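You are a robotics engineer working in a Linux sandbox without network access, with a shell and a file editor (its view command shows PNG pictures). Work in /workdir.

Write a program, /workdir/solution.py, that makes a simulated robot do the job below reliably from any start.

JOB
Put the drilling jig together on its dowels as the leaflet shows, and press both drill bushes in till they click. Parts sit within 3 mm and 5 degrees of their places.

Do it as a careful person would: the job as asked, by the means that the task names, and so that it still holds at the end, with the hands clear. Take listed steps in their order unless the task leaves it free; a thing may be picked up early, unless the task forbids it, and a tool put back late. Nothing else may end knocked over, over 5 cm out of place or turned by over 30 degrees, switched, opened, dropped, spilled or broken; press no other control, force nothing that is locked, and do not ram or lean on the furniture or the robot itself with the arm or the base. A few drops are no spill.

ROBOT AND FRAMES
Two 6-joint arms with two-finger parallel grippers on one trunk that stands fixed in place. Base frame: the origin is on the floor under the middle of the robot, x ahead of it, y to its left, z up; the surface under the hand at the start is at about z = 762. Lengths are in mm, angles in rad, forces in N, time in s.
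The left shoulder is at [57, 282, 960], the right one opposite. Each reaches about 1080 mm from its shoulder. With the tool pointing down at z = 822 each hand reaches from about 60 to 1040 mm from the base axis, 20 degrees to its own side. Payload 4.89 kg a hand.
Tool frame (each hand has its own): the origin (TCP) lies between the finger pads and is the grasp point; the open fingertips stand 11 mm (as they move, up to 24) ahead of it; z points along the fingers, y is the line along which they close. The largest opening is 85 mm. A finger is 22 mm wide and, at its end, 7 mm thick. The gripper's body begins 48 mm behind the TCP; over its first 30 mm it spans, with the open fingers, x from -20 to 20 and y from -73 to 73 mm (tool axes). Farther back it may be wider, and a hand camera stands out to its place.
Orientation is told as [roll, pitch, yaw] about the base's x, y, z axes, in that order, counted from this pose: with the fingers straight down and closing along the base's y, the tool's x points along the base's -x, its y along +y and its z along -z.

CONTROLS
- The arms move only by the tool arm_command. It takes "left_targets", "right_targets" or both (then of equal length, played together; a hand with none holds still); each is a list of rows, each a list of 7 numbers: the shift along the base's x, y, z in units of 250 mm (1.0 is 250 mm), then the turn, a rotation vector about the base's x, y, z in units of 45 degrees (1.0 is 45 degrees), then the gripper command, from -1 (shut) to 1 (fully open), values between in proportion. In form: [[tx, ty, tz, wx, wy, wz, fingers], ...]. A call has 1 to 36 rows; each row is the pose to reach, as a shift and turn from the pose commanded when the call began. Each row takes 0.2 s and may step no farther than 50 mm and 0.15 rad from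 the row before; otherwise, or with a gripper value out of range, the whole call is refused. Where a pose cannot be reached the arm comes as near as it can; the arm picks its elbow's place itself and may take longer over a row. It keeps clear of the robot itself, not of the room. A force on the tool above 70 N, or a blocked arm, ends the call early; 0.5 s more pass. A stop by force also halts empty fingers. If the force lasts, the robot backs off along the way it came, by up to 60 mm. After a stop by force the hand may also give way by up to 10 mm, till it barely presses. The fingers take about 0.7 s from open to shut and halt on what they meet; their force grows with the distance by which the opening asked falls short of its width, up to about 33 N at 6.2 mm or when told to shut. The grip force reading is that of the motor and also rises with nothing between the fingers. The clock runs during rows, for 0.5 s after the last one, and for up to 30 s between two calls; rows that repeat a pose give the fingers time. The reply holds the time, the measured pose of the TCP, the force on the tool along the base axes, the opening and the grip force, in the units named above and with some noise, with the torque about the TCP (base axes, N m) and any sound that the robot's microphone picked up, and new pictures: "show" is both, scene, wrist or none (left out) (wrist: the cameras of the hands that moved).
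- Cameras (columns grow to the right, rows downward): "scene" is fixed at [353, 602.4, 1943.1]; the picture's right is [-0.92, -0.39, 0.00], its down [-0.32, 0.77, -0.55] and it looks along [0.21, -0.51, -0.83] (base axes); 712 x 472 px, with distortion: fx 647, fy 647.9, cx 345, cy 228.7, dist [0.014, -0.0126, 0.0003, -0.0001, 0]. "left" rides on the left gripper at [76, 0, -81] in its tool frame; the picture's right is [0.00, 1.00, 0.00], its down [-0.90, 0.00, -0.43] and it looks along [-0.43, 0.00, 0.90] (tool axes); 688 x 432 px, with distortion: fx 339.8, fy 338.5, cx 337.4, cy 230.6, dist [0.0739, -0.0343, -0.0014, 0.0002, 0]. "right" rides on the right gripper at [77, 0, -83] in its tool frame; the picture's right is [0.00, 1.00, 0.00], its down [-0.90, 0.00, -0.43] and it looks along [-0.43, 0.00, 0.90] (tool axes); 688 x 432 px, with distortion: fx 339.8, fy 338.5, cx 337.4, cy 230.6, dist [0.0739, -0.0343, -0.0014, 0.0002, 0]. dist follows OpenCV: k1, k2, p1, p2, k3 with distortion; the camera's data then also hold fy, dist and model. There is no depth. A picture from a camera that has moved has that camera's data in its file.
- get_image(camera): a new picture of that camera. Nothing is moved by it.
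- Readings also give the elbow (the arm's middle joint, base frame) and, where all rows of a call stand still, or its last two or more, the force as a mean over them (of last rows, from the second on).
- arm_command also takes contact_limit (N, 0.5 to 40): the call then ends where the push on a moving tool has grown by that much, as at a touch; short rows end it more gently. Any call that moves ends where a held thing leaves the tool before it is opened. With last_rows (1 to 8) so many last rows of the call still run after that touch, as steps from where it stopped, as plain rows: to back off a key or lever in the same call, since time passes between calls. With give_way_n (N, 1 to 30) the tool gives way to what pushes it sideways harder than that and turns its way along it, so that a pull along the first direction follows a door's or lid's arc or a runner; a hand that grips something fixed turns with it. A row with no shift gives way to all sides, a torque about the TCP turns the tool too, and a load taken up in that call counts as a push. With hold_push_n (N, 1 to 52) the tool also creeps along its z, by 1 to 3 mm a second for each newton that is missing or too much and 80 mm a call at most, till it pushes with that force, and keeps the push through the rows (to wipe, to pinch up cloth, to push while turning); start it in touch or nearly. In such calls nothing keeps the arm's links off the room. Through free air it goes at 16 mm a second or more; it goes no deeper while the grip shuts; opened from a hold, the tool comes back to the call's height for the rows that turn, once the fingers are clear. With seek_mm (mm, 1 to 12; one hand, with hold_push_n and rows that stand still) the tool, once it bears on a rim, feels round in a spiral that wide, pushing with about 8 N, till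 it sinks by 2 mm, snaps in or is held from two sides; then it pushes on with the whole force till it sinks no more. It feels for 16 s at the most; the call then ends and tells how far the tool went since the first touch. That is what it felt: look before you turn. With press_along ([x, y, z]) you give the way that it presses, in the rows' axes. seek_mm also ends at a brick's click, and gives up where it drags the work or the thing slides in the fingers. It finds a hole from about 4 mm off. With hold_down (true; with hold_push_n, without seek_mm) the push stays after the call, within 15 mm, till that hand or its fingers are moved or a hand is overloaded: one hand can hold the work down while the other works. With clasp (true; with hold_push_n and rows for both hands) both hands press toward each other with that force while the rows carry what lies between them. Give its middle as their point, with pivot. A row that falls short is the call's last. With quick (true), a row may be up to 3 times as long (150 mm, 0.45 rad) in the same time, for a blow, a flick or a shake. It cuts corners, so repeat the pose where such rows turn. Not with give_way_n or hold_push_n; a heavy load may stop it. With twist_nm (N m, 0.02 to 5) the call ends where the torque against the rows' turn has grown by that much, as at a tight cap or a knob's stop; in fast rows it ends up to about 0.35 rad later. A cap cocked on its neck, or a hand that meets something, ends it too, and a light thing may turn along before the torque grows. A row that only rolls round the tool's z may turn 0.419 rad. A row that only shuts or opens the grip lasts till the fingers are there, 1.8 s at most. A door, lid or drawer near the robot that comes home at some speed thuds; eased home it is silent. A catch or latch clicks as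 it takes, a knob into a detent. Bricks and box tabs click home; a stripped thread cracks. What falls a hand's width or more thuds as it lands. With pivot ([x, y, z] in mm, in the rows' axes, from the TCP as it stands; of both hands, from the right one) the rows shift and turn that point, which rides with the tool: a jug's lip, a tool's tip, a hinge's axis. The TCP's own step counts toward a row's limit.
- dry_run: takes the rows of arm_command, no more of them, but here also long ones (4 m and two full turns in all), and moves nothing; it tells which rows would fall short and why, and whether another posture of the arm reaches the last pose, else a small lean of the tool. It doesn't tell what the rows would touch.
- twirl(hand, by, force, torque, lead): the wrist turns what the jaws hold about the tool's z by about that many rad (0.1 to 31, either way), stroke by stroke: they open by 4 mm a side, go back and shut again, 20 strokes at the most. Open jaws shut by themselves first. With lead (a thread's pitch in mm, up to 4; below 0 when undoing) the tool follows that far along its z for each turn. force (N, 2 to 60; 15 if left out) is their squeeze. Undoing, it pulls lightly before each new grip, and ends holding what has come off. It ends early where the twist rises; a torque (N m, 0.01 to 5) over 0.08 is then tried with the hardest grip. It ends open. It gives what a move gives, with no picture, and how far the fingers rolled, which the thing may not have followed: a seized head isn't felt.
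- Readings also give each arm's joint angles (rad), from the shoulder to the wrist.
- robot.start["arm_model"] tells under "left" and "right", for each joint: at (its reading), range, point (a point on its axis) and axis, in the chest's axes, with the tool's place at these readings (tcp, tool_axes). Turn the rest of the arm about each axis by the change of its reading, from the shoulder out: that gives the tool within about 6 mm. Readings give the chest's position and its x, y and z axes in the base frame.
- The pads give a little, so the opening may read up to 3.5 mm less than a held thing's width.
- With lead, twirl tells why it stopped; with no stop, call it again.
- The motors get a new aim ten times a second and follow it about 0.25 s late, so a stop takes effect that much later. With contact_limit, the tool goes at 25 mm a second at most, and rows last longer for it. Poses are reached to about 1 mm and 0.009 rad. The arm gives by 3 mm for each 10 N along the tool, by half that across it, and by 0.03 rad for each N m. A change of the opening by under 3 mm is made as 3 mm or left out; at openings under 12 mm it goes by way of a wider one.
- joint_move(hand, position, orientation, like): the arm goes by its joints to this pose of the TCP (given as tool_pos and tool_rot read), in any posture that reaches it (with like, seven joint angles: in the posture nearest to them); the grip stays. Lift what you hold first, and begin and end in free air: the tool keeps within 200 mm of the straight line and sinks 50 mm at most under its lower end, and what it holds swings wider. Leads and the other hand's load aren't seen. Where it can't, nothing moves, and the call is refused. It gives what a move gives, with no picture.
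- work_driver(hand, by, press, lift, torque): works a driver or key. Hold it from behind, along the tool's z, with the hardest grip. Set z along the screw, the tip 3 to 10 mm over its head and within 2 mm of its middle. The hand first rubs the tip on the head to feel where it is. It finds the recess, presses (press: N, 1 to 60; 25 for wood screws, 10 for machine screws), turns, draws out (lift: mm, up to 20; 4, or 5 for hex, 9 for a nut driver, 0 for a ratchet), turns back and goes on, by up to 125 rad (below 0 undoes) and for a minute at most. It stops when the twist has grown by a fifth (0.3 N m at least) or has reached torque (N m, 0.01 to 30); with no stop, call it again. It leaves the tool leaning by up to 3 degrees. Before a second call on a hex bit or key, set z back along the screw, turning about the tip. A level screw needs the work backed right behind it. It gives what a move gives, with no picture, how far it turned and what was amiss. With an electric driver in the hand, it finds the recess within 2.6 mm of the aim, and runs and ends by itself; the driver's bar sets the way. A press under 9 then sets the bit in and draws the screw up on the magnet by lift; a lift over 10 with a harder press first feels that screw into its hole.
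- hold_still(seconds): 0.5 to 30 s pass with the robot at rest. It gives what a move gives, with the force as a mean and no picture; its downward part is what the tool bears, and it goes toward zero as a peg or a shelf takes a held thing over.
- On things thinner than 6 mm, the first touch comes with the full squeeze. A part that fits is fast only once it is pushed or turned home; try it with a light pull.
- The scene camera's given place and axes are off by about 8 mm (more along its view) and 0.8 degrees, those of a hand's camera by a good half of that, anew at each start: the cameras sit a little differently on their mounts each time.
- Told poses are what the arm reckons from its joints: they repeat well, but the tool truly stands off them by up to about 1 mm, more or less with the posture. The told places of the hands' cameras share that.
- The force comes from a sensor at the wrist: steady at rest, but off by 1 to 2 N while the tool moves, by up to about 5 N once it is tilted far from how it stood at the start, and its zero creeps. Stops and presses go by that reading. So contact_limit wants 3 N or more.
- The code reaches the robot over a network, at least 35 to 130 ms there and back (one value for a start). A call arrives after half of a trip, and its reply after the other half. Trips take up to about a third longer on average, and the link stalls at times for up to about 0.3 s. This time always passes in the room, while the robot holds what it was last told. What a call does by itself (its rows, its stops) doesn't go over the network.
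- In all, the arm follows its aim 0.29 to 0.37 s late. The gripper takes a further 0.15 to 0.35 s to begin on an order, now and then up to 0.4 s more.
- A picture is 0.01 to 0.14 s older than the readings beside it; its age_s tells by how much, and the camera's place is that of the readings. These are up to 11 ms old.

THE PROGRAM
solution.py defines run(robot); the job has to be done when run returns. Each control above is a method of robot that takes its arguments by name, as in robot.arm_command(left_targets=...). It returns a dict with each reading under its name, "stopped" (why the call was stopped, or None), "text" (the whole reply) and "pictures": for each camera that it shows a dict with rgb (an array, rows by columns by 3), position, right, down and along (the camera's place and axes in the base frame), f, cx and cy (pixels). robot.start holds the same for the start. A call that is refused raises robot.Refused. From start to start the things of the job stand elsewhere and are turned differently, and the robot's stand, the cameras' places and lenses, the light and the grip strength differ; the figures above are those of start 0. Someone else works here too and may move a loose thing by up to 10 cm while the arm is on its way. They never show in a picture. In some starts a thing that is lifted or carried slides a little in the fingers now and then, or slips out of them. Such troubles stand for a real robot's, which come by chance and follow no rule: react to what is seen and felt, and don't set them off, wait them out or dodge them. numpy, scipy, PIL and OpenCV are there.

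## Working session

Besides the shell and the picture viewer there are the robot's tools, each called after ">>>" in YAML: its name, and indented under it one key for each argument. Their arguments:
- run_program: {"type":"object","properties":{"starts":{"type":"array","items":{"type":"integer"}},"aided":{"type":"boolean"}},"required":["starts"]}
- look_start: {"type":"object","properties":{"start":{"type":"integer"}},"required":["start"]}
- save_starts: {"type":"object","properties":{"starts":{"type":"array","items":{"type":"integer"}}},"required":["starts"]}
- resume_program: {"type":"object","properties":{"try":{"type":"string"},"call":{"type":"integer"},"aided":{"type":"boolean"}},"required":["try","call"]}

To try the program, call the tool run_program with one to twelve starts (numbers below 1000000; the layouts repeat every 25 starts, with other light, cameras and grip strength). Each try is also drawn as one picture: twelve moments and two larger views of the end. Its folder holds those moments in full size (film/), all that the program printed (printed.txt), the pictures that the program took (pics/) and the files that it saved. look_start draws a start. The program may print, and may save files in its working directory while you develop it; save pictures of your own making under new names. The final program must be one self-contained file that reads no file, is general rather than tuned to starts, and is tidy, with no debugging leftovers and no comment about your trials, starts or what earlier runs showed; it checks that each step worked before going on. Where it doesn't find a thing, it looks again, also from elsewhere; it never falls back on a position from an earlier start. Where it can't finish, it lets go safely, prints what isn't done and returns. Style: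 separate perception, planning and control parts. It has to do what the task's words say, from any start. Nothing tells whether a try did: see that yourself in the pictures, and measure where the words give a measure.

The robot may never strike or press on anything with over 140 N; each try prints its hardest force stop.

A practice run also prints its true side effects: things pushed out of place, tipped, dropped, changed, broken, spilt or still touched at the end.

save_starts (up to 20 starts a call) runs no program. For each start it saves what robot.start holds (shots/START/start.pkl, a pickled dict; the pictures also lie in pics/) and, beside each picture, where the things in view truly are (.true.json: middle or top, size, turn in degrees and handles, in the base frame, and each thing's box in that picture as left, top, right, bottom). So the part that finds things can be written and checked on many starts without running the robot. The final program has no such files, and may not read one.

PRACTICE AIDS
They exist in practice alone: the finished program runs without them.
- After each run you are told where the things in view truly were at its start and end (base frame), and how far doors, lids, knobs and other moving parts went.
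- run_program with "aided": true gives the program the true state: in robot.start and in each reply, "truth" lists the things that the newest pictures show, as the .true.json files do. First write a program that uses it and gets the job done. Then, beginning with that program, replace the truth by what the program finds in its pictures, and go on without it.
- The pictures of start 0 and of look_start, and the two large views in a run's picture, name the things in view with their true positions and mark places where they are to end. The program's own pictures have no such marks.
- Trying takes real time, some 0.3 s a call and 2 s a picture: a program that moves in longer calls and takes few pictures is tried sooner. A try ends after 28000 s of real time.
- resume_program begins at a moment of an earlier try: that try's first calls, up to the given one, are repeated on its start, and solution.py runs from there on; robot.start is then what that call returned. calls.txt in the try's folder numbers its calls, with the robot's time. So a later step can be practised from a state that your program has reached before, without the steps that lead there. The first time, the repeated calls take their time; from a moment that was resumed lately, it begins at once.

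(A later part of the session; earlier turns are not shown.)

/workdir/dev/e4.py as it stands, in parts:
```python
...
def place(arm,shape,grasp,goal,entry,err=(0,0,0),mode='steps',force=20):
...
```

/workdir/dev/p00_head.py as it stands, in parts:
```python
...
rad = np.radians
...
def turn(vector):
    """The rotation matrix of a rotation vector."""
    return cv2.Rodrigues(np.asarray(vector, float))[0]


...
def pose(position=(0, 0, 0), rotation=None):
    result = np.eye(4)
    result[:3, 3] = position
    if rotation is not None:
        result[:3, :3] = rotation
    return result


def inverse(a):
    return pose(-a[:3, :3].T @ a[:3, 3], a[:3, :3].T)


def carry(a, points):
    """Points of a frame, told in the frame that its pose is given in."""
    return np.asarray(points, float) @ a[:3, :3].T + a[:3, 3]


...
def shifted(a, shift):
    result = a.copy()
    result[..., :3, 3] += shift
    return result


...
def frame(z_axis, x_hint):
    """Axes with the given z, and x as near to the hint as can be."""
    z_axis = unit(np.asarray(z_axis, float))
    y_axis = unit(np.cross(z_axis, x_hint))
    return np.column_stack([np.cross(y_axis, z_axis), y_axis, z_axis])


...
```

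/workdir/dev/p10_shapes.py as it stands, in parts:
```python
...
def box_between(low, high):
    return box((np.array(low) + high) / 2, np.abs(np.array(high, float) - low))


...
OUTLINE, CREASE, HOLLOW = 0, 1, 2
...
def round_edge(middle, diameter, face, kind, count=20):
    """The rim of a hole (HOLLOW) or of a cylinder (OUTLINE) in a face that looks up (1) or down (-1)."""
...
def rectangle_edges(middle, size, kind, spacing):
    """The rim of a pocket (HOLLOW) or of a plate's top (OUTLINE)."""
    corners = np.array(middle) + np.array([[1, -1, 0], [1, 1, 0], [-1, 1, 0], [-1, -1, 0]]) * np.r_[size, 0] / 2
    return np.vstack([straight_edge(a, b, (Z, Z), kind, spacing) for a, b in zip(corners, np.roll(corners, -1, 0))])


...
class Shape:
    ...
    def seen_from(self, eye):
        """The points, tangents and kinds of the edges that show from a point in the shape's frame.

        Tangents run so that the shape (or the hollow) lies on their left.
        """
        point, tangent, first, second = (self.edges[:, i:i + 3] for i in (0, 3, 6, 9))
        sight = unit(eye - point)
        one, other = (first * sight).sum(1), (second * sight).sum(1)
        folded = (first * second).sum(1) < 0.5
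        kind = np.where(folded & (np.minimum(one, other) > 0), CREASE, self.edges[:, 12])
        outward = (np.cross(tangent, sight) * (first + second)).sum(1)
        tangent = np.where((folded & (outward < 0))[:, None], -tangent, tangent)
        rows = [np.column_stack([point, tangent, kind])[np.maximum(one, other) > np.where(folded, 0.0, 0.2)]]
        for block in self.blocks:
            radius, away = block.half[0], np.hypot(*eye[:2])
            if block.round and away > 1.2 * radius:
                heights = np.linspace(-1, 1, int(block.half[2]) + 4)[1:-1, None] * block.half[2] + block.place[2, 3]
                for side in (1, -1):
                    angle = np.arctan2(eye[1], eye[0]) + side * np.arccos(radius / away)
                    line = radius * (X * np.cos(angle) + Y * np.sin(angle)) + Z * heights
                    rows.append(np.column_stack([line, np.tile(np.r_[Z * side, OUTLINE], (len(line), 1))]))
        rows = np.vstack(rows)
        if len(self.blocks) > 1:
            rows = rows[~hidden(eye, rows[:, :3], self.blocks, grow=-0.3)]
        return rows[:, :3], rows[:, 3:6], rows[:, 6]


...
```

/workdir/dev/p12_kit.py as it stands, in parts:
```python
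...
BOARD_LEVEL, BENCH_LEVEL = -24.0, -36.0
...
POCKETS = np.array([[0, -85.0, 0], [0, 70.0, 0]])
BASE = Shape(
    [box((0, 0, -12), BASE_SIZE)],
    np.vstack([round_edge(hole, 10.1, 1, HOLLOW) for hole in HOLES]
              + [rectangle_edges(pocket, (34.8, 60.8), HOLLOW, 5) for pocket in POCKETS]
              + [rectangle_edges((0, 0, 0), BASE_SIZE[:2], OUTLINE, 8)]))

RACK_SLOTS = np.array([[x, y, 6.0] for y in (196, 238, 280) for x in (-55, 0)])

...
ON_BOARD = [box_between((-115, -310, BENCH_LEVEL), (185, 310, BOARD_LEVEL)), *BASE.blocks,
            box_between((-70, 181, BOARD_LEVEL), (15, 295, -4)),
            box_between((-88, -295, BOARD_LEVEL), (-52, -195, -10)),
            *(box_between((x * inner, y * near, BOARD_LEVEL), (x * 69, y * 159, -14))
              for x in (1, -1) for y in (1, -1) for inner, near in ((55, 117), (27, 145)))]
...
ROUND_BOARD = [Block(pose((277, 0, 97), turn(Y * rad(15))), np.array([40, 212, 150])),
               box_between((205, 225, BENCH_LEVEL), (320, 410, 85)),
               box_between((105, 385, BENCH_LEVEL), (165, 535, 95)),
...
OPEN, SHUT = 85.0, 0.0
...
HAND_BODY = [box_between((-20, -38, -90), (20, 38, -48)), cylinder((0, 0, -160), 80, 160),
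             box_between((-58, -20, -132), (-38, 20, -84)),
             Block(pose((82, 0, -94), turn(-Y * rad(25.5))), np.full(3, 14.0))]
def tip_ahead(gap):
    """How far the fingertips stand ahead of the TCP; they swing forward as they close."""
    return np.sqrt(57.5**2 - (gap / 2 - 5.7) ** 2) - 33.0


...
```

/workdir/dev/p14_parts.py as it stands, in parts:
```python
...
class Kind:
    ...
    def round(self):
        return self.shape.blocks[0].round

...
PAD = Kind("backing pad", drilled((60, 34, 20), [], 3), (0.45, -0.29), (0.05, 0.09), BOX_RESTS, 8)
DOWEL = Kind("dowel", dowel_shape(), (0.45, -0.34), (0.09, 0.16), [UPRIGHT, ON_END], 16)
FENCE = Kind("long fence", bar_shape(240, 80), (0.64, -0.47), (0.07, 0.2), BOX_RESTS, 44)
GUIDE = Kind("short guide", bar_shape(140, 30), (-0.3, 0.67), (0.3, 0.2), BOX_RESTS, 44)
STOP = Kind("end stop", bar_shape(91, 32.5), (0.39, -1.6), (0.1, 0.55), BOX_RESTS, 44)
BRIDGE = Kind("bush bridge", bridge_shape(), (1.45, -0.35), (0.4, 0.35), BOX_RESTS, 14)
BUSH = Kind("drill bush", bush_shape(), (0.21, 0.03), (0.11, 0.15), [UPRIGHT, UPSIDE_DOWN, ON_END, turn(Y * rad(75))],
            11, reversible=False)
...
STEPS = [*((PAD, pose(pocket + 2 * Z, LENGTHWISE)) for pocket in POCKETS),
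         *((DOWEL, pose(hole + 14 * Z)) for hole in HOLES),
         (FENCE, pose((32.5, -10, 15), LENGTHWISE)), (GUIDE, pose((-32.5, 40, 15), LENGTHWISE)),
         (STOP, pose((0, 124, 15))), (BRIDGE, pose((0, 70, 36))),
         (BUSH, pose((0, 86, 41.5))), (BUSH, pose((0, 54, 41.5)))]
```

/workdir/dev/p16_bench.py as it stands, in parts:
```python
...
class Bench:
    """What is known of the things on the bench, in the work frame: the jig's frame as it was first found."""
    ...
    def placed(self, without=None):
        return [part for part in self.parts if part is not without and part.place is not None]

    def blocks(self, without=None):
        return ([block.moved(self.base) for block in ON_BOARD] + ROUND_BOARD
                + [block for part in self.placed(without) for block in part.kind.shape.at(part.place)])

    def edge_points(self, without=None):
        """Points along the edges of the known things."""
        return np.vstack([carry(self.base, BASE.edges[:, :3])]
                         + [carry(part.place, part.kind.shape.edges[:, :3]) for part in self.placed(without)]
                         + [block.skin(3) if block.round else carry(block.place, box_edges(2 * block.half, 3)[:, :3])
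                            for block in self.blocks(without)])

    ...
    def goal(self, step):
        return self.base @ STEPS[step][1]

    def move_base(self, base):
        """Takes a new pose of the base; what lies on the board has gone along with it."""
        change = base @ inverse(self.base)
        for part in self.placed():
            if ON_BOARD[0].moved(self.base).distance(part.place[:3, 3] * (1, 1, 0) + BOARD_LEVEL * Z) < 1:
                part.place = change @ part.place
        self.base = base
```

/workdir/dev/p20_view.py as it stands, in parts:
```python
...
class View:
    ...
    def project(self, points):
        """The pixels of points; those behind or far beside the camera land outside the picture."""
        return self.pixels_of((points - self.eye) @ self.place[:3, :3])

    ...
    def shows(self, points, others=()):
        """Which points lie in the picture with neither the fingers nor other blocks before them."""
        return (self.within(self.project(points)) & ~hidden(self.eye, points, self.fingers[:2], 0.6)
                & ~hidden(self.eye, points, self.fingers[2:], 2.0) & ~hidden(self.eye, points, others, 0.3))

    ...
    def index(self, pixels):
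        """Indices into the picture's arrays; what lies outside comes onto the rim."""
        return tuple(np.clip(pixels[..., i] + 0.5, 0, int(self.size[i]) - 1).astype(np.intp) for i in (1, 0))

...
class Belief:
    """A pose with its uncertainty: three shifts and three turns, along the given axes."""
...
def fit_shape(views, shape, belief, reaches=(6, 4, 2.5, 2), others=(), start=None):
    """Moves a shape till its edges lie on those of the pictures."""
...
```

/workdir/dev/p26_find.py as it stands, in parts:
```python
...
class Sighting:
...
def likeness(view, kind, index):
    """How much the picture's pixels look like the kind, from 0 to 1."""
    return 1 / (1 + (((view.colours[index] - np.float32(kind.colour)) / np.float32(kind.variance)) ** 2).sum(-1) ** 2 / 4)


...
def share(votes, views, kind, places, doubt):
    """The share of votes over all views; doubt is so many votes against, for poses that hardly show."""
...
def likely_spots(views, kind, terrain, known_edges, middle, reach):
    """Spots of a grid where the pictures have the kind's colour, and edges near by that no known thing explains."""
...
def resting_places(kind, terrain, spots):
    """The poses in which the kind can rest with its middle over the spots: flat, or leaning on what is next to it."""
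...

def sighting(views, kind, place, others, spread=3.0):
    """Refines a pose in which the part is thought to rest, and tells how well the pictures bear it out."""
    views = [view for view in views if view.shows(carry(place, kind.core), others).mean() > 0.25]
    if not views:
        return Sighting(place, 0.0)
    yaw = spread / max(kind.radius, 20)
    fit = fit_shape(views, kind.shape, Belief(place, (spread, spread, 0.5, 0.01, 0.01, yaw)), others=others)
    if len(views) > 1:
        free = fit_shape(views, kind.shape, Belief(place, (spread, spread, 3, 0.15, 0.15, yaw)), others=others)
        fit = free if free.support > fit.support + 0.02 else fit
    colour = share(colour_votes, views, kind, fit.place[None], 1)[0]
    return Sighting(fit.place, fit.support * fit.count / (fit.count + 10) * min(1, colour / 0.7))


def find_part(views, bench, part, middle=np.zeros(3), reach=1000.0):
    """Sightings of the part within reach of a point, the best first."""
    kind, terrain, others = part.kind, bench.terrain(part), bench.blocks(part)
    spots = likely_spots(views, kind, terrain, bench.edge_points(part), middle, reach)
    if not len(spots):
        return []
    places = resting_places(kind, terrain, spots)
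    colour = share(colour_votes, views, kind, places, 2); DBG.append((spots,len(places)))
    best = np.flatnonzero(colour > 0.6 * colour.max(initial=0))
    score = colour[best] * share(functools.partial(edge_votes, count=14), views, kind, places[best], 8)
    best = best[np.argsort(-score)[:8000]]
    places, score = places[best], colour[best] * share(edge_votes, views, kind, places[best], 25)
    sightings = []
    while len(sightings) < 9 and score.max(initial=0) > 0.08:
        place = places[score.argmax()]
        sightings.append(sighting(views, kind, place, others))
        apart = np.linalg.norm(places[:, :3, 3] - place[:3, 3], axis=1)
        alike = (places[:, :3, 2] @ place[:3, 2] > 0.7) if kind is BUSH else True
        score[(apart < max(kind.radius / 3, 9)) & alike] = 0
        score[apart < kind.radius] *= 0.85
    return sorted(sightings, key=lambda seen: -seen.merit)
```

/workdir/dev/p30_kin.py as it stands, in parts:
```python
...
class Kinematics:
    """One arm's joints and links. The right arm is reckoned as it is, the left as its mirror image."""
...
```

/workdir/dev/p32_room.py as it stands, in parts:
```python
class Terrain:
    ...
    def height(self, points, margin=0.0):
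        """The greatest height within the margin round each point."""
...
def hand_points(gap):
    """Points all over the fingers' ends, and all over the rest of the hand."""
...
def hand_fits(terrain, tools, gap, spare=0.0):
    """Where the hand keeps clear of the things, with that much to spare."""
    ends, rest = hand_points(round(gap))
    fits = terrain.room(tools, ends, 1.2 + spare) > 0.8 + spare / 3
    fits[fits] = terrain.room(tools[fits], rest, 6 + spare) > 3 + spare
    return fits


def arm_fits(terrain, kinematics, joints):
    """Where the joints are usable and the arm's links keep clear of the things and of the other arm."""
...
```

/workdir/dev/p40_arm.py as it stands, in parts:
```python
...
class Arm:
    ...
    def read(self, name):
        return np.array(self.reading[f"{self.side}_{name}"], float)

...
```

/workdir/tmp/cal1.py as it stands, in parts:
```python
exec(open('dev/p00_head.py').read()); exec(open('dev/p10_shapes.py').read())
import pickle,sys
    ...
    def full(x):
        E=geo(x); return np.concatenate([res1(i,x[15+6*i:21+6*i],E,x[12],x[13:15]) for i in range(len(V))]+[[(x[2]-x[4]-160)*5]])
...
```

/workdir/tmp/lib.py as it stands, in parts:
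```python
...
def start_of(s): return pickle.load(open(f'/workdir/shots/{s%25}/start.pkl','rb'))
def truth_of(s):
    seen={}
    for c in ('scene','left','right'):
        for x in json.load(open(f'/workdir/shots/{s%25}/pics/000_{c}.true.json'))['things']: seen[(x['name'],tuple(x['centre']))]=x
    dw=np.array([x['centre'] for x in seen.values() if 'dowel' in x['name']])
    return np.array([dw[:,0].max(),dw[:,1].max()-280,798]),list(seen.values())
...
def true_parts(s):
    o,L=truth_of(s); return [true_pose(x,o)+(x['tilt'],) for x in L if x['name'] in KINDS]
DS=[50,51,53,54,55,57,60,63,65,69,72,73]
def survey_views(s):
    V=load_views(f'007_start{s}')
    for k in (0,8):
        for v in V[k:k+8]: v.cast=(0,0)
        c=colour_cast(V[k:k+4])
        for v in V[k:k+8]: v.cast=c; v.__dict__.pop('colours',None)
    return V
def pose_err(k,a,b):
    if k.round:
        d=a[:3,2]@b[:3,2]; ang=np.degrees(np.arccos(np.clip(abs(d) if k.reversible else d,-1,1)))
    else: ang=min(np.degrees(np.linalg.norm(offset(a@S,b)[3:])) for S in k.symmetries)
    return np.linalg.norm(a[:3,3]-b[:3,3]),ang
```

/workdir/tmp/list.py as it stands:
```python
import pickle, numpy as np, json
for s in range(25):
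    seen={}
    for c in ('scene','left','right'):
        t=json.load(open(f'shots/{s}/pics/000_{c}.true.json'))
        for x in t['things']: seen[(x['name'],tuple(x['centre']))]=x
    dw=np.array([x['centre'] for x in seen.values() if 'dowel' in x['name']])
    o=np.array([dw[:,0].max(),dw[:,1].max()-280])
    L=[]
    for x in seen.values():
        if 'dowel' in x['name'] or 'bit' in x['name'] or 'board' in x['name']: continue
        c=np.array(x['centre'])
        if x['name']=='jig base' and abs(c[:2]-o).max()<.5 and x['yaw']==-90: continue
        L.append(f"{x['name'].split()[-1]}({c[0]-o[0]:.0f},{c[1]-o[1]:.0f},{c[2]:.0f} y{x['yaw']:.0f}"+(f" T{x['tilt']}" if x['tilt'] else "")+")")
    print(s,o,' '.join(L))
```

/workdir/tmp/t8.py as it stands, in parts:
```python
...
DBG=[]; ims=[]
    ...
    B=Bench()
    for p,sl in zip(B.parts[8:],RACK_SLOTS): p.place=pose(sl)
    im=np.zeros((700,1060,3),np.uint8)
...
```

View /workdir/start0/pics/000_scene.png

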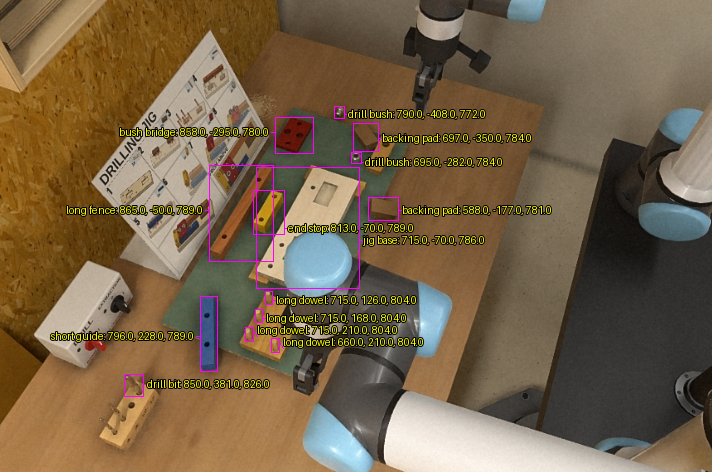

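```bash
cd /workdir; python tmp/list.py
```

```text
0 [715. -70.] pad(-127,-107,781 y20 T17) pad(-18,-280,784 y142) fence(150,20,789 y-90) guide(81,298,789 y119) stop(98,0,789 y-90) bridge(143,-225,780 y0) bush(-20,-212,784 y81) bush(75,-338,772 y2 T90)
1 [715. -70.] pad(-42,-319,781 y-158 T22) pad(0,-197,784 y175) fence(150,20,789 y-90) guide(-150,153,775 y86 T90) stop(98,0,789 y-90) bridge(183,-297,780 y179) bush(62,-319,773 y28 T4) bush(149,-143,784 y163)
2 [815.  30.] pad(97,-129,784 y-101) pad(-128,-275,778 y89 T28) fence(150,20,789 y-90) guide(130,300,789 y-74) stop(45,-221,789 y36) bridge(167,-276,780 y125) bush(-39,-208,784 y144) bush(-101,-79,784 y36)
3 [ 815. -120.] pad(197,-291,780 y-118 T19) pad(4,-194,784 y95) fence(125,-186,789 y96) guide(142,175,789 y-107) stop(-128,85,786 y131 T14) bridge(-102,-129,780 y5) bush(-162,-207,772 y-51 T180) bush(-41,-221,784 y95)
4 [715.  30.] pad(7,-203,784 y103) pad(63,-245,784 y-90) fence(150,20,789 y-90) guide(163,249,789 y-169) stop(61,-346,775 y176 T90) bridge(131,-161,780 y92) bush(143,-307,784 y118) bush(86,-88,784 y64)
5 [765. -70.] pad(-18,-282,784 y-23) pad(80,-305,784 y-95) fence(150,20,789 y-90) guide(89,298,789 y-132) stop(98,0,789 y-90) bridge(90,-203,780 y180) bush(138,-326,772 y1 T90) bush(-110,-159,784 y110)
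6 [715. -70.] pad(-5,-245,784 y-90) pad(148,-140,784 y172) fence(149,47,789 y-91) guide(120,233,789 y149) stop(-130,-145,785 y119 T16) bridge(188,-309,780 y160 T25) bush(73,-301,784 y106) bush(112,-245,784 y-71)
7 [765. -20.] pad(-2,-267,784 y11) pad(21,-193,784 y-117) fence(150,20,789 y-90) guide(63,280,789 y82) stop(98,0,789 y-90) bridge(143,-225,780 y0) bush(-127,-5,772 y100 T75) bush(89,-115,784 y162)
8 [715. -20.] pad(145,-169,784 y163) pad(131,-106,784 y180) fence(148,84,789 y-90) guide(98,270,789 y-170) stop(-107,-128,789 y-100) bridge(164,-275,780 y75) bush(-128,23,772 y52 T76) bush(81,-223,784 y-71)
9 [765. -20.] pad(61,-216,784 y-161) pad(58,-302,784 y-137) fence(150,20,789 y-90) guide(103,269,789 y2) stop(92,138,789 y-83) bridge(144,-172,780 y-170) bush(-103,-178,784 y96) bush(-109,-58,784 y47)
10 [815.  80.] pad(-123,-139,782 y-163 T19) pad(64,-205,784 y122) fence(150,20,789 y-90) guide(95,225,789 y-90) stop(155,265,789 y-61) bridge(143,-225,780 y0) bush(76,-351,772 y-172 T180) bush(-49,-305,785 y88)
11 [715. -20.] pad(-12,-202,784 y21) pad(47,-302,784 y-84) fence(150,20,789 y-90) guide(137,302,789 y155) stop(-125,-82,787 y5 T13) bridge(120,-151,780 y-95) bush(-124,-5,773 y86 T4) bush(-100,-181,784 y67)
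12 [765. -70.] pad(-6,-203,784 y-178) pad(-126,-51,779 y88 T35) fence(150,20,789 y-90) guide(166,272,789 y15) stop(83,2,789 y-90) bridge(181,-287,780 y83) bush(-84,33,784 y-155) bush(-36,-261,784 y-135)
13 [865. -70.] pad(-128,-187,781 y-166 T16) pad(84,-322,781 y145 T18) fence(150,20,789 y-90) guide(121,267,789 y17) stop(-129,-35,786 y47 T14) bridge(195,-281,778 y111 T11) bush(-17,-183,784 y-88) bush(75,-226,784 y166)
14 [765.  30.] pad(-23,-318,782 y82 T20) pad(-106,-141,784 y-180) fence(150,20,789 y-90) guide(89,255,789 y11) stop(105,-27,789 y-85) bridge(130,-265,780 y-42) bush(-97,15,784 y-35) bush(-107,-215,784 y163)
15 [715.  30.] pad(74,-242,784 y-109) pad(-124,-195,781 y-76 T25) fence(157,80,789 y92) guide(90,299,789 y-124) stop(-96,136,789 y-104) bridge(192,-288,779 y75 T12) bush(-110,-265,784 y101) bush(-70,-275,787 y-90)
16 [715. -70.] pad(-14,-243,784 y-63) pad(63,-245,784 y-90) fence(150,20,789 y-90) guide(76,269,789 y-127) stop(-104,-39,789 y-106) bridge(153,-281,780 y26) bush(-30,-353,772 y-55 T180) bush(84,-86,784 y-151)
17 [715. -20.] pad(-125,-86,781 y-115 T20) pad(66,-197,784 y-111) fence(150,20,789 y-90) guide(96,292,789 y-177) stop(129,212,789 y84) bridge(183,-290,780 y-105) bush(-124,-235,773 y-27 T4) bush(168,-194,784 y87)
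18 [815. -20.] pad(-27,-203,784 y-95) pad(-92,16,784 y82) fence(150,20,789 y-90) guide(150,305,789 y163) stop(164,212,789 y-102) bridge(143,-225,780 y0) bush(119,-302,784 y-64) bush(-127,-138,772 y99 T75)
19 [815. -20.] pad(88,-187,784 y-173) pad(71,-275,784 y-67) fence(-150,135,775 y-88 T90) guide(115,230,789 y-149) stop(140,117,789 y138) bridge(178,-315,779 y-160 T12) bush(106,-120,784 y-18) bush(146,-235,784 y-69)
20 [ 715. -120.] pad(-107,-85,784 y-139) pad(56,-208,784 y-85) fence(133,-32,789 y82) guide(149,286,789 y-14) stop(-112,175,789 y-71) bridge(160,-320,778 y-47 T11) bush(15,-286,784 y162) bush(11,-180,784 y103)
21 [715.  30.] pad(128,-242,784 y-111) pad(-128,-294,781 y156 T16) fence(150,20,789 y-90) guide(111,241,789 y-68) stop(98,0,789 y-90) bridge(127,-149,780 y86) bush(-103,-8,784 y172) bush(154,-308,784 y-20)
22 [815.  30.] pad(1,-321,779 y-1 T33) pad(132,-171,784 y71) fence(150,20,789 y-90) guide(140,281,789 y24) stop(98,-47,789 y-76) bridge(157,-285,780 y38) bush(40,-172,784 y-27) bush(-100,-25,784 y167)
23 [865. -70.] pad(-9,-269,784 y83) pad(-103,-148,784 y55) fence(122,-38,789 y93) guide(-98,91,789 y89) stop(108,244,789 y130) bridge(94,-250,780 y28) bush(-109,-309,784 y36) bush(-109,-12,784 y76)
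24 [765. -20.] pad(5,-201,784 y93) pad(63,-245,784 y-90) fence(150,20,789 y-90) guide(-107,-20,789 y84) stop(141,231,789 y126) bridge(143,-225,780 y0) bush(156,-299,784 y-177) bush(175,-148,784 y4)
```

```bash
cd /workdir; python - <<'E'
import re
def sub(f,a,b):
    s=open(f).read(); assert s.count(a)==1,(f,a,s.count(a)); open(f,'w').write(s.replace(a,b))
sub('dev/p12_kit.py',"box_between((205, 225, BENCH_LEVEL), (320, 410, 85))","box_between((238, 248, BENCH_LEVEL), (330, 408, 85))")
sub('dev/p12_kit.py',"RACK_SLOTS = np.array([[x, y, 6.0] for y in (196, 238, 280) for x in (-55, 0)])",
"""DOWEL_SLOTS = np.array([[x, y, 6.0] for y in (196, 238, 280) for x in (-55, 0)])  # the middles of parts in the racks
BUSH_SLOTS = np.array([[-70, y, -11.0] for y in (-215, -275)])""")
sub('dev/p10_shapes.py',"self.blocks, grow=-0.3)","self.blocks, grow=-0.8)")
sub('dev/p16_bench.py','''        return np.vstack([carry(self.base, BASE.edges[:, :3])]
''','''        floors = [rectangle_edges(pocket - 8 * Z, (34.8, 60.8), HOLLOW, 3) for pocket in POCKETS]
        slots = [round_edge(slot * (1, 1, 0) - 4 * Z, 12, 1, HOLLOW) for slot in DOWEL_SLOTS]
        return np.vstack([carry(self.base, edges[:, :3]) for edges in (BASE.edges, *floors, *slots)]
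''')
sub('dev/p16_bench.py','''    def move_base(''','''    def seats(self, kind):
        """The poses in which a part of the kind can stand in a rack or in the jig, be it home or not."""
        slots = {DOWEL: DOWEL_SLOTS, BUSH: BUSH_SLOTS}.get(kind, [])
        return ([self.base @ pose(slot) for slot in slots]
                + [shifted(self.goal(step), Z * rise) for step, (wanted, _) in enumerate(STEPS) if wanted is kind
                   for rise in np.arange(0, kind.depth, 4)])

    def move_base(''')
sub('dev/p26_find.py',"; DBG.append((spots,len(places)))","")
sub('dev/p26_find.py',"    colour = share(colour_votes, views, kind, places, 2)\n    best = np.flatnonzero(colour > 0.6 * colour.max(initial=0))","    colour = np.minimum(share(colour_votes, views, kind, places, 2), 0.7)\n    best = np.flatnonzero(colour > 0.6 * colour.max(initial=0))")
E
sed -n '/^def find_part/,$p' dev/p26_find.py; sed -i 's/RACK_SLOTS/DOWEL_SLOTS/' tmp/t8.py
```

```text
def find_part(views, bench, part, middle=np.zeros(3), reach=1000.0):
    """Sightings of the part within reach of a point, the best first."""
    kind, terrain, others = part.kind, bench.terrain(part), bench.blocks(part)
    spots = likely_spots(views, kind, terrain, bench.edge_points(part), middle, reach)
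    if not len(spots):
        return []
    places = resting_places(kind, terrain, spots)
    colour = np.minimum(share(colour_votes, views, kind, places, 2), 0.7)
    best = np.flatnonzero(colour > 0.6 * colour.max(initial=0))
    score = colour[best] * share(functools.partial(edge_votes, count=14), views, kind, places[best], 8)
    best = best[np.argsort(-score)[:8000]]
    places, score = places[best], colour[best] * share(edge_votes, views, kind, places[best], 25)
    sightings = []
    while len(sightings) < 9 and score.max(initial=0) > 0.08:
        place = places[score.argmax()]
        sightings.append(sighting(views, kind, place, others))
        apart = np.linalg.norm(places[:, :3, 3] - place[:3, 3], axis=1)
        alike = (places[:, :3, 2] @ place[:3, 2] > 0.7) if kind is BUSH else True
        score[(apart < max(kind.radius / 3, 9)) & alike] = 0
        score[apart < kind.radius] *= 0.85
    return sorted(sightings, key=lambda seen: -seen.merit)
```

```bash
cd /workdir; python - <<'E'
s=open('dev/p26_find.py').read()
i=s.index('def sighting(')
s=s[:i]+'''def sighting(views, kind, place, others, spread=3.0):
    """Refines a pose in which the part is thought to rest, and tells how well the pictures bear it out."""
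    views = [view for view in views if view.shows(carry(place, kind.core), others).mean() > 0.25]
    if not views:
        return Sighting(place, 0.0)
    yaw = spread / max(kind.radius, 20)
    fit = fit_shape(views, kind.shape, Belief(place, (spread, spread, 0.5, 0.01, 0.01, yaw)), others=others)
    if len(views) > 1:
        free = fit_shape(views, kind.shape, Belief(place, (spread, spread, 3, 0.15, 0.15, yaw)), others=others)
        fit = free if free.support > fit.support + 0.02 else fit
    inside = carry(fit.place, kind.core)
    votes = np.concatenate([likeness(view, kind, view.index(view.project(inside[view.shows(inside, others)])))
                            for view in views])
    return Sighting(fit.place, fit.support * fit.count / (fit.count + 10) * min(1, votes.sum() / (len(votes) + 1) / 0.7))


def promising_places(views, bench, part, middle, reach):
    """A few distinct poses of the part, within reach of a point, that the pictures roughly agree with."""
    kind, terrain = part.kind, bench.terrain(part)
    spots = likely_spots(views, kind, terrain, bench.edge_points(part), middle, reach)
    if not len(spots):
        return []
    places = resting_places(kind, terrain, spots)
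    colour = np.minimum(share(colour_votes, views, kind, places, 2), 0.7) / 0.7
    best = np.flatnonzero(colour > 0.6 * colour.max(initial=0))
    score = colour[best] * share(functools.partial(edge_votes, count=14), views, kind, places[best], 8)
    best = best[np.argsort(-score)[:8000]]
    places, score = places[best], colour[best] * share(edge_votes, views, kind, places[best], 25)
    chosen = []
    while len(chosen) < 9 and score.max(initial=0) > 0.08:
        chosen.append(places[score.argmax()])
        apart = np.linalg.norm(places[:, :3, 3] - chosen[-1][:3, 3], axis=1)
        alike = (places[:, :3, 2] @ chosen[-1][:3, 2] > 0.7) if kind is BUSH else True
        score[(apart < max(kind.radius / 3, 9)) & alike] = 0
        score[apart < kind.radius] *= 0.85
    return chosen


def find_part(views, bench, part, middle=np.zeros(3), reach=1000.0):
    """Sightings of the part within reach of a point, the best first."""
    taken = [other.place[:3, 3] for other in bench.placed(part) if other.kind is part.kind]
    seats = [seat for seat in bench.seats(part.kind) if np.linalg.norm((seat[:3, 3] - middle)[:2]) < reach
             and all(np.linalg.norm((seat[:3, 3] - spot)[:2]) > 12 for spot in taken)]
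    others = bench.blocks(part)
    sightings = [sighting(views, part.kind, place, others, 1.0) for place in seats]
    sightings += [sighting(views, part.kind, place, others) for place in promising_places(views, bench, part, middle, reach)]
    return sorted(sightings, key=lambda seen: -seen.merit)
'''
open('dev/p26_find.py','w').write(s)
E
cat > tmp/t8.py <<'E'
exec(open('/workdir/tmp/lib.py').read())
for s in [int(a) for a in sys.argv[1:]] or DS:
    V=survey_views(s); V=V[4:8]+V[12:]; P=true_parts(s); print(s)
    B=Bench()
    for p,sl in zip(B.parts[8:],DOWEL_SLOTS): p.place=pose(sl)
    for k,parts in itertools.groupby(B.parts[:8],lambda p:p.kind):
        parts=list(parts); n=len(parts)
        t=time.time(); S=find_part(V,B,parts[0]); out=[]; acc=[]
        for x in S:
            e=min(pose_err(k,x.place,p) for k2,p,_ in P if k2 is k)
            dup=any(np.linalg.norm(x.place[:3,3]-a[:3,3])<k.radius*.8 for a in acc)
            if not dup: acc.append(x.place)
            if len(acc)<=n+1 and (not dup or k is BUSH and e[1]>30 and x.merit>.35): out.append(f"{'~' if dup else ''}{x.merit:.2f}({e[0]:.1f},{e[1]:.0f})"+(str(x.place[:3,3].round()) if e[0]>20 and x.merit>.33 else ''))
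        for a,p in zip(acc,parts): p.place=a
        print(f'   {k.name[-6:]:6s} {time.time()-t:.1f}s',*out,end=' |' if n==1 else '\n')
E
export OMP_NUM_THREADS=1; python tmp/t8.py 50 51 53 54 55 57 > tmp/o1.txt & python tmp/t8.py 60 63 65 69 72 73 > tmp/o2.txt; wait; cat tmp/o1.txt tmp/o2.txt
```

```text
50
    fence 4.9s 0.91(0.5,0) 0.12(120.6,14) |    guide 2.1s 0.90(0.9,0) 0.33(60.1,1)[ 51. 350.  -9.] |   d stop 3.0s 0.90(0.6,0) 0.18(43.5,118) |   bridge 1.8s 0.88(0.7,0) 0.22(53.1,112) |   ng pad 2.9s 0.76(0.8,0) 0.59(0.9,2) 0.55(703.3,102)[284. 463.  -6.]
   l bush 2.3s 0.74(0.6,0) 0.64(1.0,94) ~0.40(0.5,174) 0.37(721.0,90)[286. 441. -25.]
51
    fence 4.3s 0.94(0.2,0) 0.11(128.3,13) |    guide 2.0s 0.84(0.2,0) 0.31(59.8,0) |   d stop 3.1s 0.92(0.3,0) 0.19(41.9,86) |   bridge 1.5s 0.86(0.4,0) 0.19(45.1,111) |   ng pad 2.5s 0.83(0.6,0) 0.56(1.0,2) 0.52(706.4,102)[271. 455.  -6.]
   l bush 2.4s 0.74(0.4,0) 0.66(0.5,4) ~0.48(1.9,165) ~0.40(1.9,169) ~0.36(1.7,90) 0.36(600.9,90)[288. 442. -25.]
53
    fence 3.7s 0.89(0.4,0) 0.25(123.5,0) |    guide 2.7s 0.80(0.5,0) 0.41(59.4,0)[159. 232.  -9.] |   d stop 1.6s 0.60(0.8,1) 0.01(140.7,51) |   bridge 1.4s 0.85(0.3,0) 0.00(232.9,85) |   ng pad 2.8s 0.83(0.3,0) 0.45(1.2,2) 0.34(68.6,78)[ 198. -223.  -11.]
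   l bush 2.5s 0.75(0.4,0) 0.57(0.5,0) ~0.51(0.9,180) ~0.39(3.0,172) 0.24(161.1,88)
54
    fence 4.2s 0.86(0.3,0) 0.03(136.8,0) |    guide 2.0s 0.88(0.3,0) 0.11(77.2,90) |   d stop 1.9s 0.68(0.2,0) 0.15(49.3,0) |   bridge 1.7s 0.86(0.2,0) 0.18(47.7,6) |   ng pad 2.7s 0.81(0.7,0) 0.76(0.6,0) 0.46(718.3,111)[273. 464.  -6.]
   l bush 2.5s 0.69(0.6,3) 0.55(0.8,0) 0.41(562.3,90)[283. 439. -25.] ~0.41(7.1,68) ~0.39(3.4,180)
55
    fence 4.5s 0.93(0.2,0) 0.11(128.3,14) |    guide 2.0s 0.89(0.4,0) 0.22(61.7,81) |   d stop 3.0s 0.90(0.5,0) 0.18(42.7,118) |   bridge 1.9s 0.90(0.4,0) 0.17(51.7,90) |   ng pad 2.8s 0.78(1.0,2) 0.70(0.8,0) 0.53(801.8,95)[293. 468.  -6.]
   l bush 2.4s 0.72(1.1,0) 0.57(1.1,92) ~0.47(2.9,83) ~0.39(2.4,103) ~0.38(2.5,180) 0.31(727.4,90)
57
    fence 4.5s 0.94(0.3,0) 0.23(112.2,89) |    guide 2.1s 0.93(0.3,0) 0.30(60.1,0) |   d stop 2.9s 0.92(0.4,1) 0.18(43.1,90) |   bridge 1.9s 0.91(0.1,0) 0.17(50.7,112) |   ng pad 2.8s 0.83(0.3,0) 0.82(0.1,0) 0.26(179.5,60)
   l bush 2.3s 0.73(0.5,0) 0.62(0.6,76) ~0.44(2.5,100) ~0.42(7.5,69) ~0.38(3.1,172) 0.26(157.3,11)
60
    fence 5.1s 0.94(0.2,0) 0.13(124.5,90) |    guide 2.4s 0.94(0.4,0) 0.37(60.0,0)[ 95. 285.  -9.] |   d stop 2.5s 0.91(0.7,0) 0.27(47.2,81) |   bridge 2.0s 0.93(0.5,0) 0.19(45.8,116) |   ng pad 2.6s 0.87(0.5,0) 0.67(0.6,1) 0.53(711.2,90)[293. 468.  -6.]
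   l bush 2.1s 0.68(0.8,2) 0.62(1.1,0) ~0.42(2.6,169) ~0.39(2.6,171) 0.38(16.5,180)
63
    fence 5.0s 0.88(0.1,0) 0.14(125.0,16) |    guide 2.0s 0.87(0.4,0) 0.25(74.8,9) |   d stop 1.7s 0.82(0.7,1) 0.01(205.9,49) |   bridge 1.7s 0.82(0.4,1) 0.15(53.9,106) |   ng pad 2.8s 0.66(0.9,2) 0.56(0.6,1) 0.29(536.9,95)
   l bush 2.8s 0.72(0.6,0) 0.67(0.7,0) ~0.40(3.2,180) 0.22(103.4,90)
65
    fence 4.2s 0.90(0.5,1) 0.19(148.6,90) |    guide 2.1s 0.90(0.6,0) 0.54(59.8,0)[123. 349.  -8.] |   d stop 2.0s 0.93(0.3,0) 0.21(43.9,67) |   bridge 1.5s 0.83(0.6,1) 0.19(54.5,13) |   ng pad 2.5s 0.79(0.3,1) 0.64(0.6,2) 0.24(146.1,77)
   l bush 2.3s 0.76(0.9,3) 0.74(0.3,0) ~0.48(3.2,168) ~0.42(2.4,93) ~0.40(11.4,180) 0.31(16.2,75)
69
    fence 3.0s 0.70(0.6,0) 0.23(110.1,2) |    guide 2.3s 0.89(0.1,0) 0.23(61.4,6) |   d stop 2.4s 0.88(0.1,1) 0.18(40.2,116) |   bridge 1.5s 0.79(0.7,1) 0.16(56.9,111) |   ng pad 2.5s 0.78(0.6,0) 0.74(0.8,0) 0.33(119.7,97)[ 199. -232.  -12.]
   l bush 2.8s 0.72(0.6,0) 0.68(1.1,0) ~0.44(5.1,176) ~0.40(6.2,66) ~0.39(3.1,180) 0.31(589.7,90)
72
    fence 4.8s 0.92(0.5,0) 0.14(125.6,13) |    guide 2.1s 0.89(0.4,0) 0.56(60.3,1)[195. 305.  -9.] |   d stop 3.0s 0.94(0.2,1) 0.17(44.1,90) |   bridge 1.6s 0.91(0.4,1) 0.17(49.2,120) |   ng pad 2.9s 0.85(0.5,1) 0.66(0.6,1) 0.39(648.2,100)[280. 460.  -6.]
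   l bush 2.7s 0.81(0.3,0) 0.78(0.8,3) ~0.44(0.4,180) ~0.43(3.7,180) ~0.38(2.8,90) 0.21(96.5,94)
73
    fence 4.7s 0.91(0.1,0) 0.06(111.8,3) |    guide 2.0s 0.91(0.5,0) 0.40(60.3,1)[-100.   31.   -9.] |   d stop 2.5s 0.92(0.8,0) 0.24(41.3,1) |   bridge 1.8s 0.93(0.3,0) 0.20(46.7,118) |   ng pad 3.2s 0.79(0.4,1) 0.74(0.5,0) 0.36(210.1,58)[ 199. -236.  -13.]
   l bush 2.7s 0.72(0.5,0) 0.69(0.6,0) 0.49(15.7,5) ~0.44(4.2,169) ~0.38(3.1,180) ~0.37(18.8,167)
```

```bash
cd /workdir; sed -i 's/box_between((238, 248, BENCH_LEVEL), (330, 408, 85))/box_between((238, 248, BENCH_LEVEL), (330, 535, 85))/' dev/p12_kit.py
cat > dev/p34_hold.py <<'E'


# ======================================================================================
# Planning: how to hold a part, and where to set it down if one grasp won't do
# ======================================================================================

LEEWAY = 9.0      # how much wider than a part the fingers open
STAND_OFF = 50.0  # how far back from a grasp the hand takes its last look
STOP_COST = 2.0   # of setting a part down and taking it up anew, in the terms of all costs below


@dataclass
class Grasps:
    """Ways to hold a part: the tool's poses in its frame, the gaps of the fingers, and what speaks against each."""

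    tools: np.ndarray
    widths: np.ndarray
    costs: np.ndarray


def grasp_cost(kind, tool, width):
    """Grows as the pads' patch of contact gets small or far from the part's middle; infinite if the part is in the way."""
    body, back, tip = kind.shape.blocks[0], inverse(tool), tip_ahead(width)
    half = np.array([3, 3, body.half[2]]) if kind.round else body.half
    middle = carry(back, body.place[:3, 3])
    patch = np.stack(np.broadcast_arrays(np.arange(-10.5, 11)[:, None], middle[1], tip - 0.5 - np.arange(24)), -1)
    patch = patch[(np.abs(carry(inverse(body.place) @ tool, patch)) < half).all(-1)]
    area = len(patch) * (3 if kind.round else 1)
    skin = carry(back, kind.skin)
    if (area < 110 or (skin[np.abs(skin[:, 0]) < 24, 2] < tip - 52).any()
            or min(block.distance(skin).min() for block in HAND_BODY) < 8):
        return np.inf
    return 70 / min(area, 380) + (np.linalg.norm(patch.mean(0) - middle) / 32) ** 2


@functools.cache
def grasps_of(kind):
    """The grasps of a kind, less those that its symmetries give."""
    body, found = kind.shape.blocks[0], []
    for axis in [1] if kind.round else np.flatnonzero(body.half < 32):
        closing, width = np.eye(3)[axis], 2 * body.half[axis]
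        short, long = sorted(set(range(3)) - {axis}, key=lambda i: body.half[i] * (1, 0, 9)[i] if kind.round else body.half[i])
        anchors = [0] if body.half[long] < 25 else np.array([0, 0.3, -0.3, 0.6, -0.6]) * body.half[long]
        for angle, anchor, depth in itertools.product(range(0, 180 if kind.reversible else 360, 15), anchors, range(-5, 14, 2)):
            approach = turn(closing * rad(angle)) @ np.eye(3)[short]
            middle = body.place[:3, 3] + anchor * np.eye(3)[long] + (depth - tip_ahead(width)) * approach
            tool = pose(middle, frame(approach, np.cross(closing, approach)))
            found.append((tool, width, grasp_cost(kind, tool, width)))
    return Grasps(*map(np.array, zip(*(grasp for grasp in found if grasp[2] < 8))))


def backed(tools, distance):
    return tools @ pose(-Z * distance)


def room_costs(terrain, tools, width, opening):
    """Infinite where the hand can't come in, close and open; above 0 where that is tight."""
    fits = np.ones(len(tools), bool)
    for gap, distance in ((width, 0), (opening, 0), (opening, 20), (opening, STAND_OFF)):
        fits[fits] = hand_fits(terrain, backed(tools[fits], distance), gap)
    costs = np.where(fits, 0.0, np.inf)
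    costs[fits] += 0.1 * ~hand_fits(terrain, tools[fits], width, 1.5) + 0.3 * ~hand_fits(terrain, tools[fits], opening, 3)
    return costs


def reach_costs(terrain, kinematics, tools, rise):
    """Infinite where the arm can't get to the pose, back from it and up; above 0 near its limits."""
    joints = kinematics.joints(tools)
    fits, slack = arm_fits(terrain, kinematics, joints), kinematics.slack(joints)
    for away in (backed(tools, STAND_OFF), shifted(tools, Z * rise)):
        slack[fits] = np.minimum(slack[fits], kinematics.slack(kinematics.joints(away[fits])))
    return np.where(fits & (slack > 0.03), 0.04 / np.maximum(slack, 0.03) + 0.02 * joints[:, 5] ** 2, np.inf)


@dataclass
class Holds:
    """For each arm and grasp, the best way to hold a part at one place."""

    costs: np.ndarray   # arms x grasps
    tools: np.ndarray   # the tool's poses
    places: np.ndarray  # the part's poses, turned by the symmetry that goes with the grasp

    def best(self, further):
        """The indices of arm and grasp for which these costs and further ones are least, and their sum."""
        total = self.costs + further
        return np.unravel_index(total.argmin(), total.shape), total.min()


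def holds_at(terrain, reaches, kind, grasps, place, easy_lean=rad(60), rise=40.0, skew=0.0):
    """How the arms can hold a part at a place. With a skew, the fingers come in tipped and turn the part as they close."""
    places = place @ kind.symmetries
    tips = np.array([pose(Z * tip_ahead(width)) for width in grasps.widths])
    tools = places[:, None] @ (grasps.tools @ tips @ pose(rotation=turn(X * skew)) @ np.linalg.inv(tips))
    lean = np.arccos(np.clip(-tools[..., 2, 2], -1, 1))
    tip = np.arcsin(np.clip(np.abs(tools[..., 2, 1]), 0, 1))
    usable = (lean < rad(66)) & (tip < (rad(12) if kind.round else rad(40)))
    costs = np.full((len(reaches), *lean.shape), np.inf)
    for k, kinematics in enumerate(reaches):
        costs[k, usable] = reach_costs(terrain, kinematics, tools[usable], rise)
    for width in np.unique(grasps.widths):
        some = np.isfinite(costs).any(0) & (grasps.widths == width)
        costs[:, some] += room_costs(terrain, tools[some], width, opening_for(width, skew))
    costs += (lean / easy_lean) ** 2 + tip**2 + 10 * abs(skew)
    best = costs.argmin(1)
    return Holds(costs.min(1), tools[best, np.arange(len(tips))], places[best])


def opening_for(width, skew=0.0):
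    return min(width + LEEWAY + 30 * abs(skew), OPEN)


def resting_stops(terrain, kind):
    """Poses on free spots of the board and the bench in which a part can be set down, each with its cost."""
    spots = np.array(list(itertools.product(range(-240, 160, 20), range(-280, 300, 20), [0.0])))
    spots[:, 2] = terrain.height(spots)
    room = sum(terrain.height(spots, margin) < spots[:, 2] + 1 for margin in (25, 40, 55, 70, 90, 115))
    room = room + 0.5 * (terrain.height(spots, 150) < 0) - np.abs(np.abs(spots[:, 1]) - 140) / 1000
    inside = ON_BOARD[0].distance(spots * (0.9, 1, 0) + (BOARD_LEVEL - 6) * Z) < -5.9
    stops = []
    for level, side in itertools.product((BOARD_LEVEL, BENCH_LEVEL), (1, -1)):
        some = (np.abs(spots[:, 2] - level) < 1) & (spots[:, 1] * side >= 0) & (inside | (level == BENCH_LEVEL))
        spot = spots[np.argmax(np.where(some, room, -1))]
        for rest in kind.rests[:3]:
            heights = kind.skin @ rest[2]
            standing = kind.round and abs(rest[2, 2]) > 0.99
            for yaw in [0] if standing else range(0, 180 if kind.reversible else 360, 30):
                place = pose(spot - Z * heights.min(), turn(Z * rad(yaw)) @ rest)
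                under = carry(place, kind.skin)
                if terrain.height(under).min() > spot[2] - 1 and terrain.height(under, 15).max() < spot[2] + 1:
                    stops.append((place, STOP_COST + 0.2 * (level == BENCH_LEVEL) + np.ptp(heights) / 120))
    return stops


@dataclass
class Move:
    """One hand's hold on a part, to take it up or to put it down."""

    hand: int
    tool: np.ndarray
    place: np.ndarray
    width: float
    cost: float
    skew: float = 0.0
    home: bool = False  # whether the place is the part's place in the jig


class Route:
    """Plans a loose part's way into the jig, with stops on the bench where it has to change hands or grasps."""

    def __init__(self, bench, reaches, part, step):
        self.reaches, self.part, self.goal = reaches, part, bench.goal(step)
        self.terrain, self.grasps = bench.terrain(part), grasps_of(part.kind)
        self.direct = self.at_goal(reaches, self.grasps).costs

    def holds(self, reaches, grasps, place, **options):
        return holds_at(self.terrain, reaches, self.part.kind, grasps, place, **options)

    def at_goal(self, reaches, grasps, short=0.0):
        return self.holds(reaches, grasps, shifted(self.goal, Z * short), easy_lean=rad(24), rise=self.part.kind.depth + 25)

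    @functools.cached_property
    def stops(self):
        """The possible stops, each with the cost of the way on from it, and the costs of going on by each grasp."""
        stops = resting_stops(self.terrain, self.part.kind)
        holds = [self.holds(self.reaches, self.grasps, place).costs for place, _ in stops]
        onward, rest = self.direct, []
        for _ in range(3):
            rest = [cost + (hold + self.grasps.costs + onward).min() for (_, cost), hold in zip(stops, holds)]
            onward = np.min([self.direct] + [hold + cost for hold, cost in zip(holds, rest)], axis=0)
        return [(place, cost) for (place, _), cost in zip(stops, rest) if cost < np.inf], onward

    def taking(self, by_stops):
        """The best move to take the part up; its cost is that of the whole way."""
        moves = []
        for skew in (0, 0.2, -0.2, 0.4, -0.4) if by_stops and not self.part.kind.round else (0,):
            holds = self.holds(self.reaches, self.grasps, self.part.place, skew=skew)
            best, cost = holds.best(self.grasps.costs + (self.stops[1] if by_stops else self.direct))
            moves.append(Move(best[0], holds.tools[best], holds.places[best], self.grasps.widths[best[1]], cost, skew))
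        return min(moves, key=lambda move: move.cost)

    def putting(self, hand, held, width, patience=0.0):
        """The best move for a hand that holds the part as given: into the jig, or onto a stop."""
        reach, grasp = self.reaches[hand:hand + 1], Grasps(inverse(held)[None], np.array([width]), np.zeros(1))

        def move(holds, cost, home=False):
            return Move(hand, holds.tools[0, 0], holds.places[0, 0], width, holds.costs[0, 0] + cost, home=home)

        moves = [move(self.at_goal(reach, grasp, short), short / 10, home=True) for short in (0, 2, 4)]
        if min(move.cost for move in moves) > STOP_COST + self.direct.min() + patience:
            moves += [move(self.holds(reach, grasp, place), cost + patience) for place, cost in self.stops[0]]
        return min(moves, key=lambda move: move.cost)


def plan_step(bench, reaches, parts, step):
    """The route and the first move of whichever of the parts is best put in at a step."""
    routes = [Route(bench, reaches, part, step) for part in parts]
    plans = [(route, route.taking(by_stops=False)) for route in routes]
    if min(move.cost for _, move in plans) > 2 * STOP_COST + 0.5:
        plans = [(route, route.taking(by_stops=True)) for route in routes[:2]] + plans[2:]
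    return min(plans, key=lambda plan: plan[1].cost)
E
cat > tmp/t11.py <<'E'
exec(open('/workdir/tmp/lib.py').read())
t=time.time()
for k in (PAD,DOWEL,FENCE,GUIDE,STOP,BRIDGE,BUSH): print(k.name,len(grasps_of(k).costs),round(time.time()-t,1),end='; ')
print([len(p) for p in hand_points(30)])
def desc(m): 
    return f"{'LR'[m.hand]}{np.degrees(np.arccos(min(1,-m.tool[2,2]))):.0f}"+(f"sk{m.skew}" if m.skew else "")
for s in [int(a) for a in sys.argv[1:]] or range(25):
    o,_=truth_of(s); st=start_of(s); K=[Kinematics(st,x) for x in ('left','right')]
    for k in K: k.origin=pose(o)
    B=Bench(); P=[x for x in true_parts(s) if x[0] is not DOWEL]
    for p,sl in zip(B.parts[8:],DOWEL_SLOTS): p.place=pose(sl)
    for k,pl,_ in P: next(p for p in B.parts if p.kind is k and p.place is None).place=pl
    out=[]; t=time.time()
    for step,(kind,_) in enumerate(STEPS):
        txt=kind.name.split()[-1][:2]+':'
        for n in range(4):
            route,m=plan_step(B,K,[p for p in B.parts if p.kind is kind and p.step is None],step)
            if m.cost==np.inf: txt+='NONE'; break
            held=inverse(m.tool)@m.place
            if m.skew:
                tp=pose(Z*tip_ahead(m.width)); held=tp@pose(rotation=turn(X*m.skew))@inverse(tp)@held
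            q=route.putting(m.hand,held,m.width)
            txt+=desc(m)+(f'({m.cost:.1f})' if n==0 and m.cost>1.5 else '')+('' if q.home and desc(q)==desc(m) else '>'+desc(q)[1:])
            if q.cost==np.inf: txt+='STUCK'; break
            route.part.place=q.place
            if q.home: break
            txt+=f'@{q.place[0,3]:.0f},{q.place[1,3]:.0f},{q.place[2,3]:.0f};'
        route.part.place=B.goal(step); route.part.step=step; out.append(txt)
    print(s,f'{time.time()-t:.0f}s',*out,flush=True)
E
export OMP_NUM_THREADS=1; python tmp/t11.py 0 1 3 4 > tmp/o1.txt & python tmp/t11.py 7 13 19 23 > tmp/o2.txt; wait; cat tmp/o1.txt tmp/o2.txt
```

```text
backing pad 1246 0.4; dowel 535 0.5; long fence 671 0.9; short guide 812 1.2; end stop 936 1.6; bush bridge 810 1.9; drill bush 162 1.9; [280, 434]
0 37s pa:R0 pa:L17>0 do:R0 do:L0 do:L0 do:L0 do:L0 do:L0 fe:R0 gu:L0 st:R0 br:R0 bu:R0 bu:R0(7.2)>0@80,-280,-13;R45>45@80,-280,-14;R0
1 40s pa:R0 pa:R22>0 do:R0 do:L0 do:L0 do:L0 do:L0 do:L0 fe:R0 gu:R45(7.9)>45@20,-220,46;L60>30 st:R0 br:R0 bu:R0 bu:R4>0
3 45s pa:R0 pa:R13sk-0.2(4.4)>30 do:R0 do:R0 do:L0 do:L0 do:L0 do:L0 fe:R0 gu:R30(3.7) st:L14>0 br:R11sk-0.2(2.9)>0 bu:R15 bu:NONE
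4 44s pa:R0 pa:R0 do:L0 do:L0 do:L0 do:L0 do:L0 do:L0 fe:L0 gu:L0 st:R45(8.5)>45@20,-280,22;L45>45@100,240,-9;L0 br:R0 bu:R0 bu:R0
backing pad 1246 0.4; dowel 535 0.5; long fence 671 0.9; short guide 812 1.2; end stop 936 1.6; bush bridge 810 1.9; drill bush 162 2.0; [280, 434]
7 34s pa:R0 pa:R0 do:R0 do:L0 do:L0 do:L0 do:L0 do:L0 fe:L30(2.4) gu:L0 st:R0 br:R0 bu:R0 bu:NONE
13 26s pa:R16>0 pa:R15 do:R15 do:L15 do:L15 do:L15 do:L0 do:L0 fe:R27sk0.4(5.6)>15 gu:L15 st:L14>0 br:R20(3.2)>30 bu:R15 bu:R15
19 32s pa:R0 pa:R0 do:R15 do:L0 do:L0 do:L0 do:L0 do:L0 fe:L45(8.7)>45@120,20,96;R60>30 gu:L0 st:L15 br:R6(2.0)>15 bu:R15 bu:R15
23 27s pa:R0 pa:R15 do:R15 do:L15 do:L15 do:L15 do:L0 do:L0 fe:R19sk0.2(3.6)>15 gu:R0 st:L15 br:R15 bu:L15 bu:R15
```

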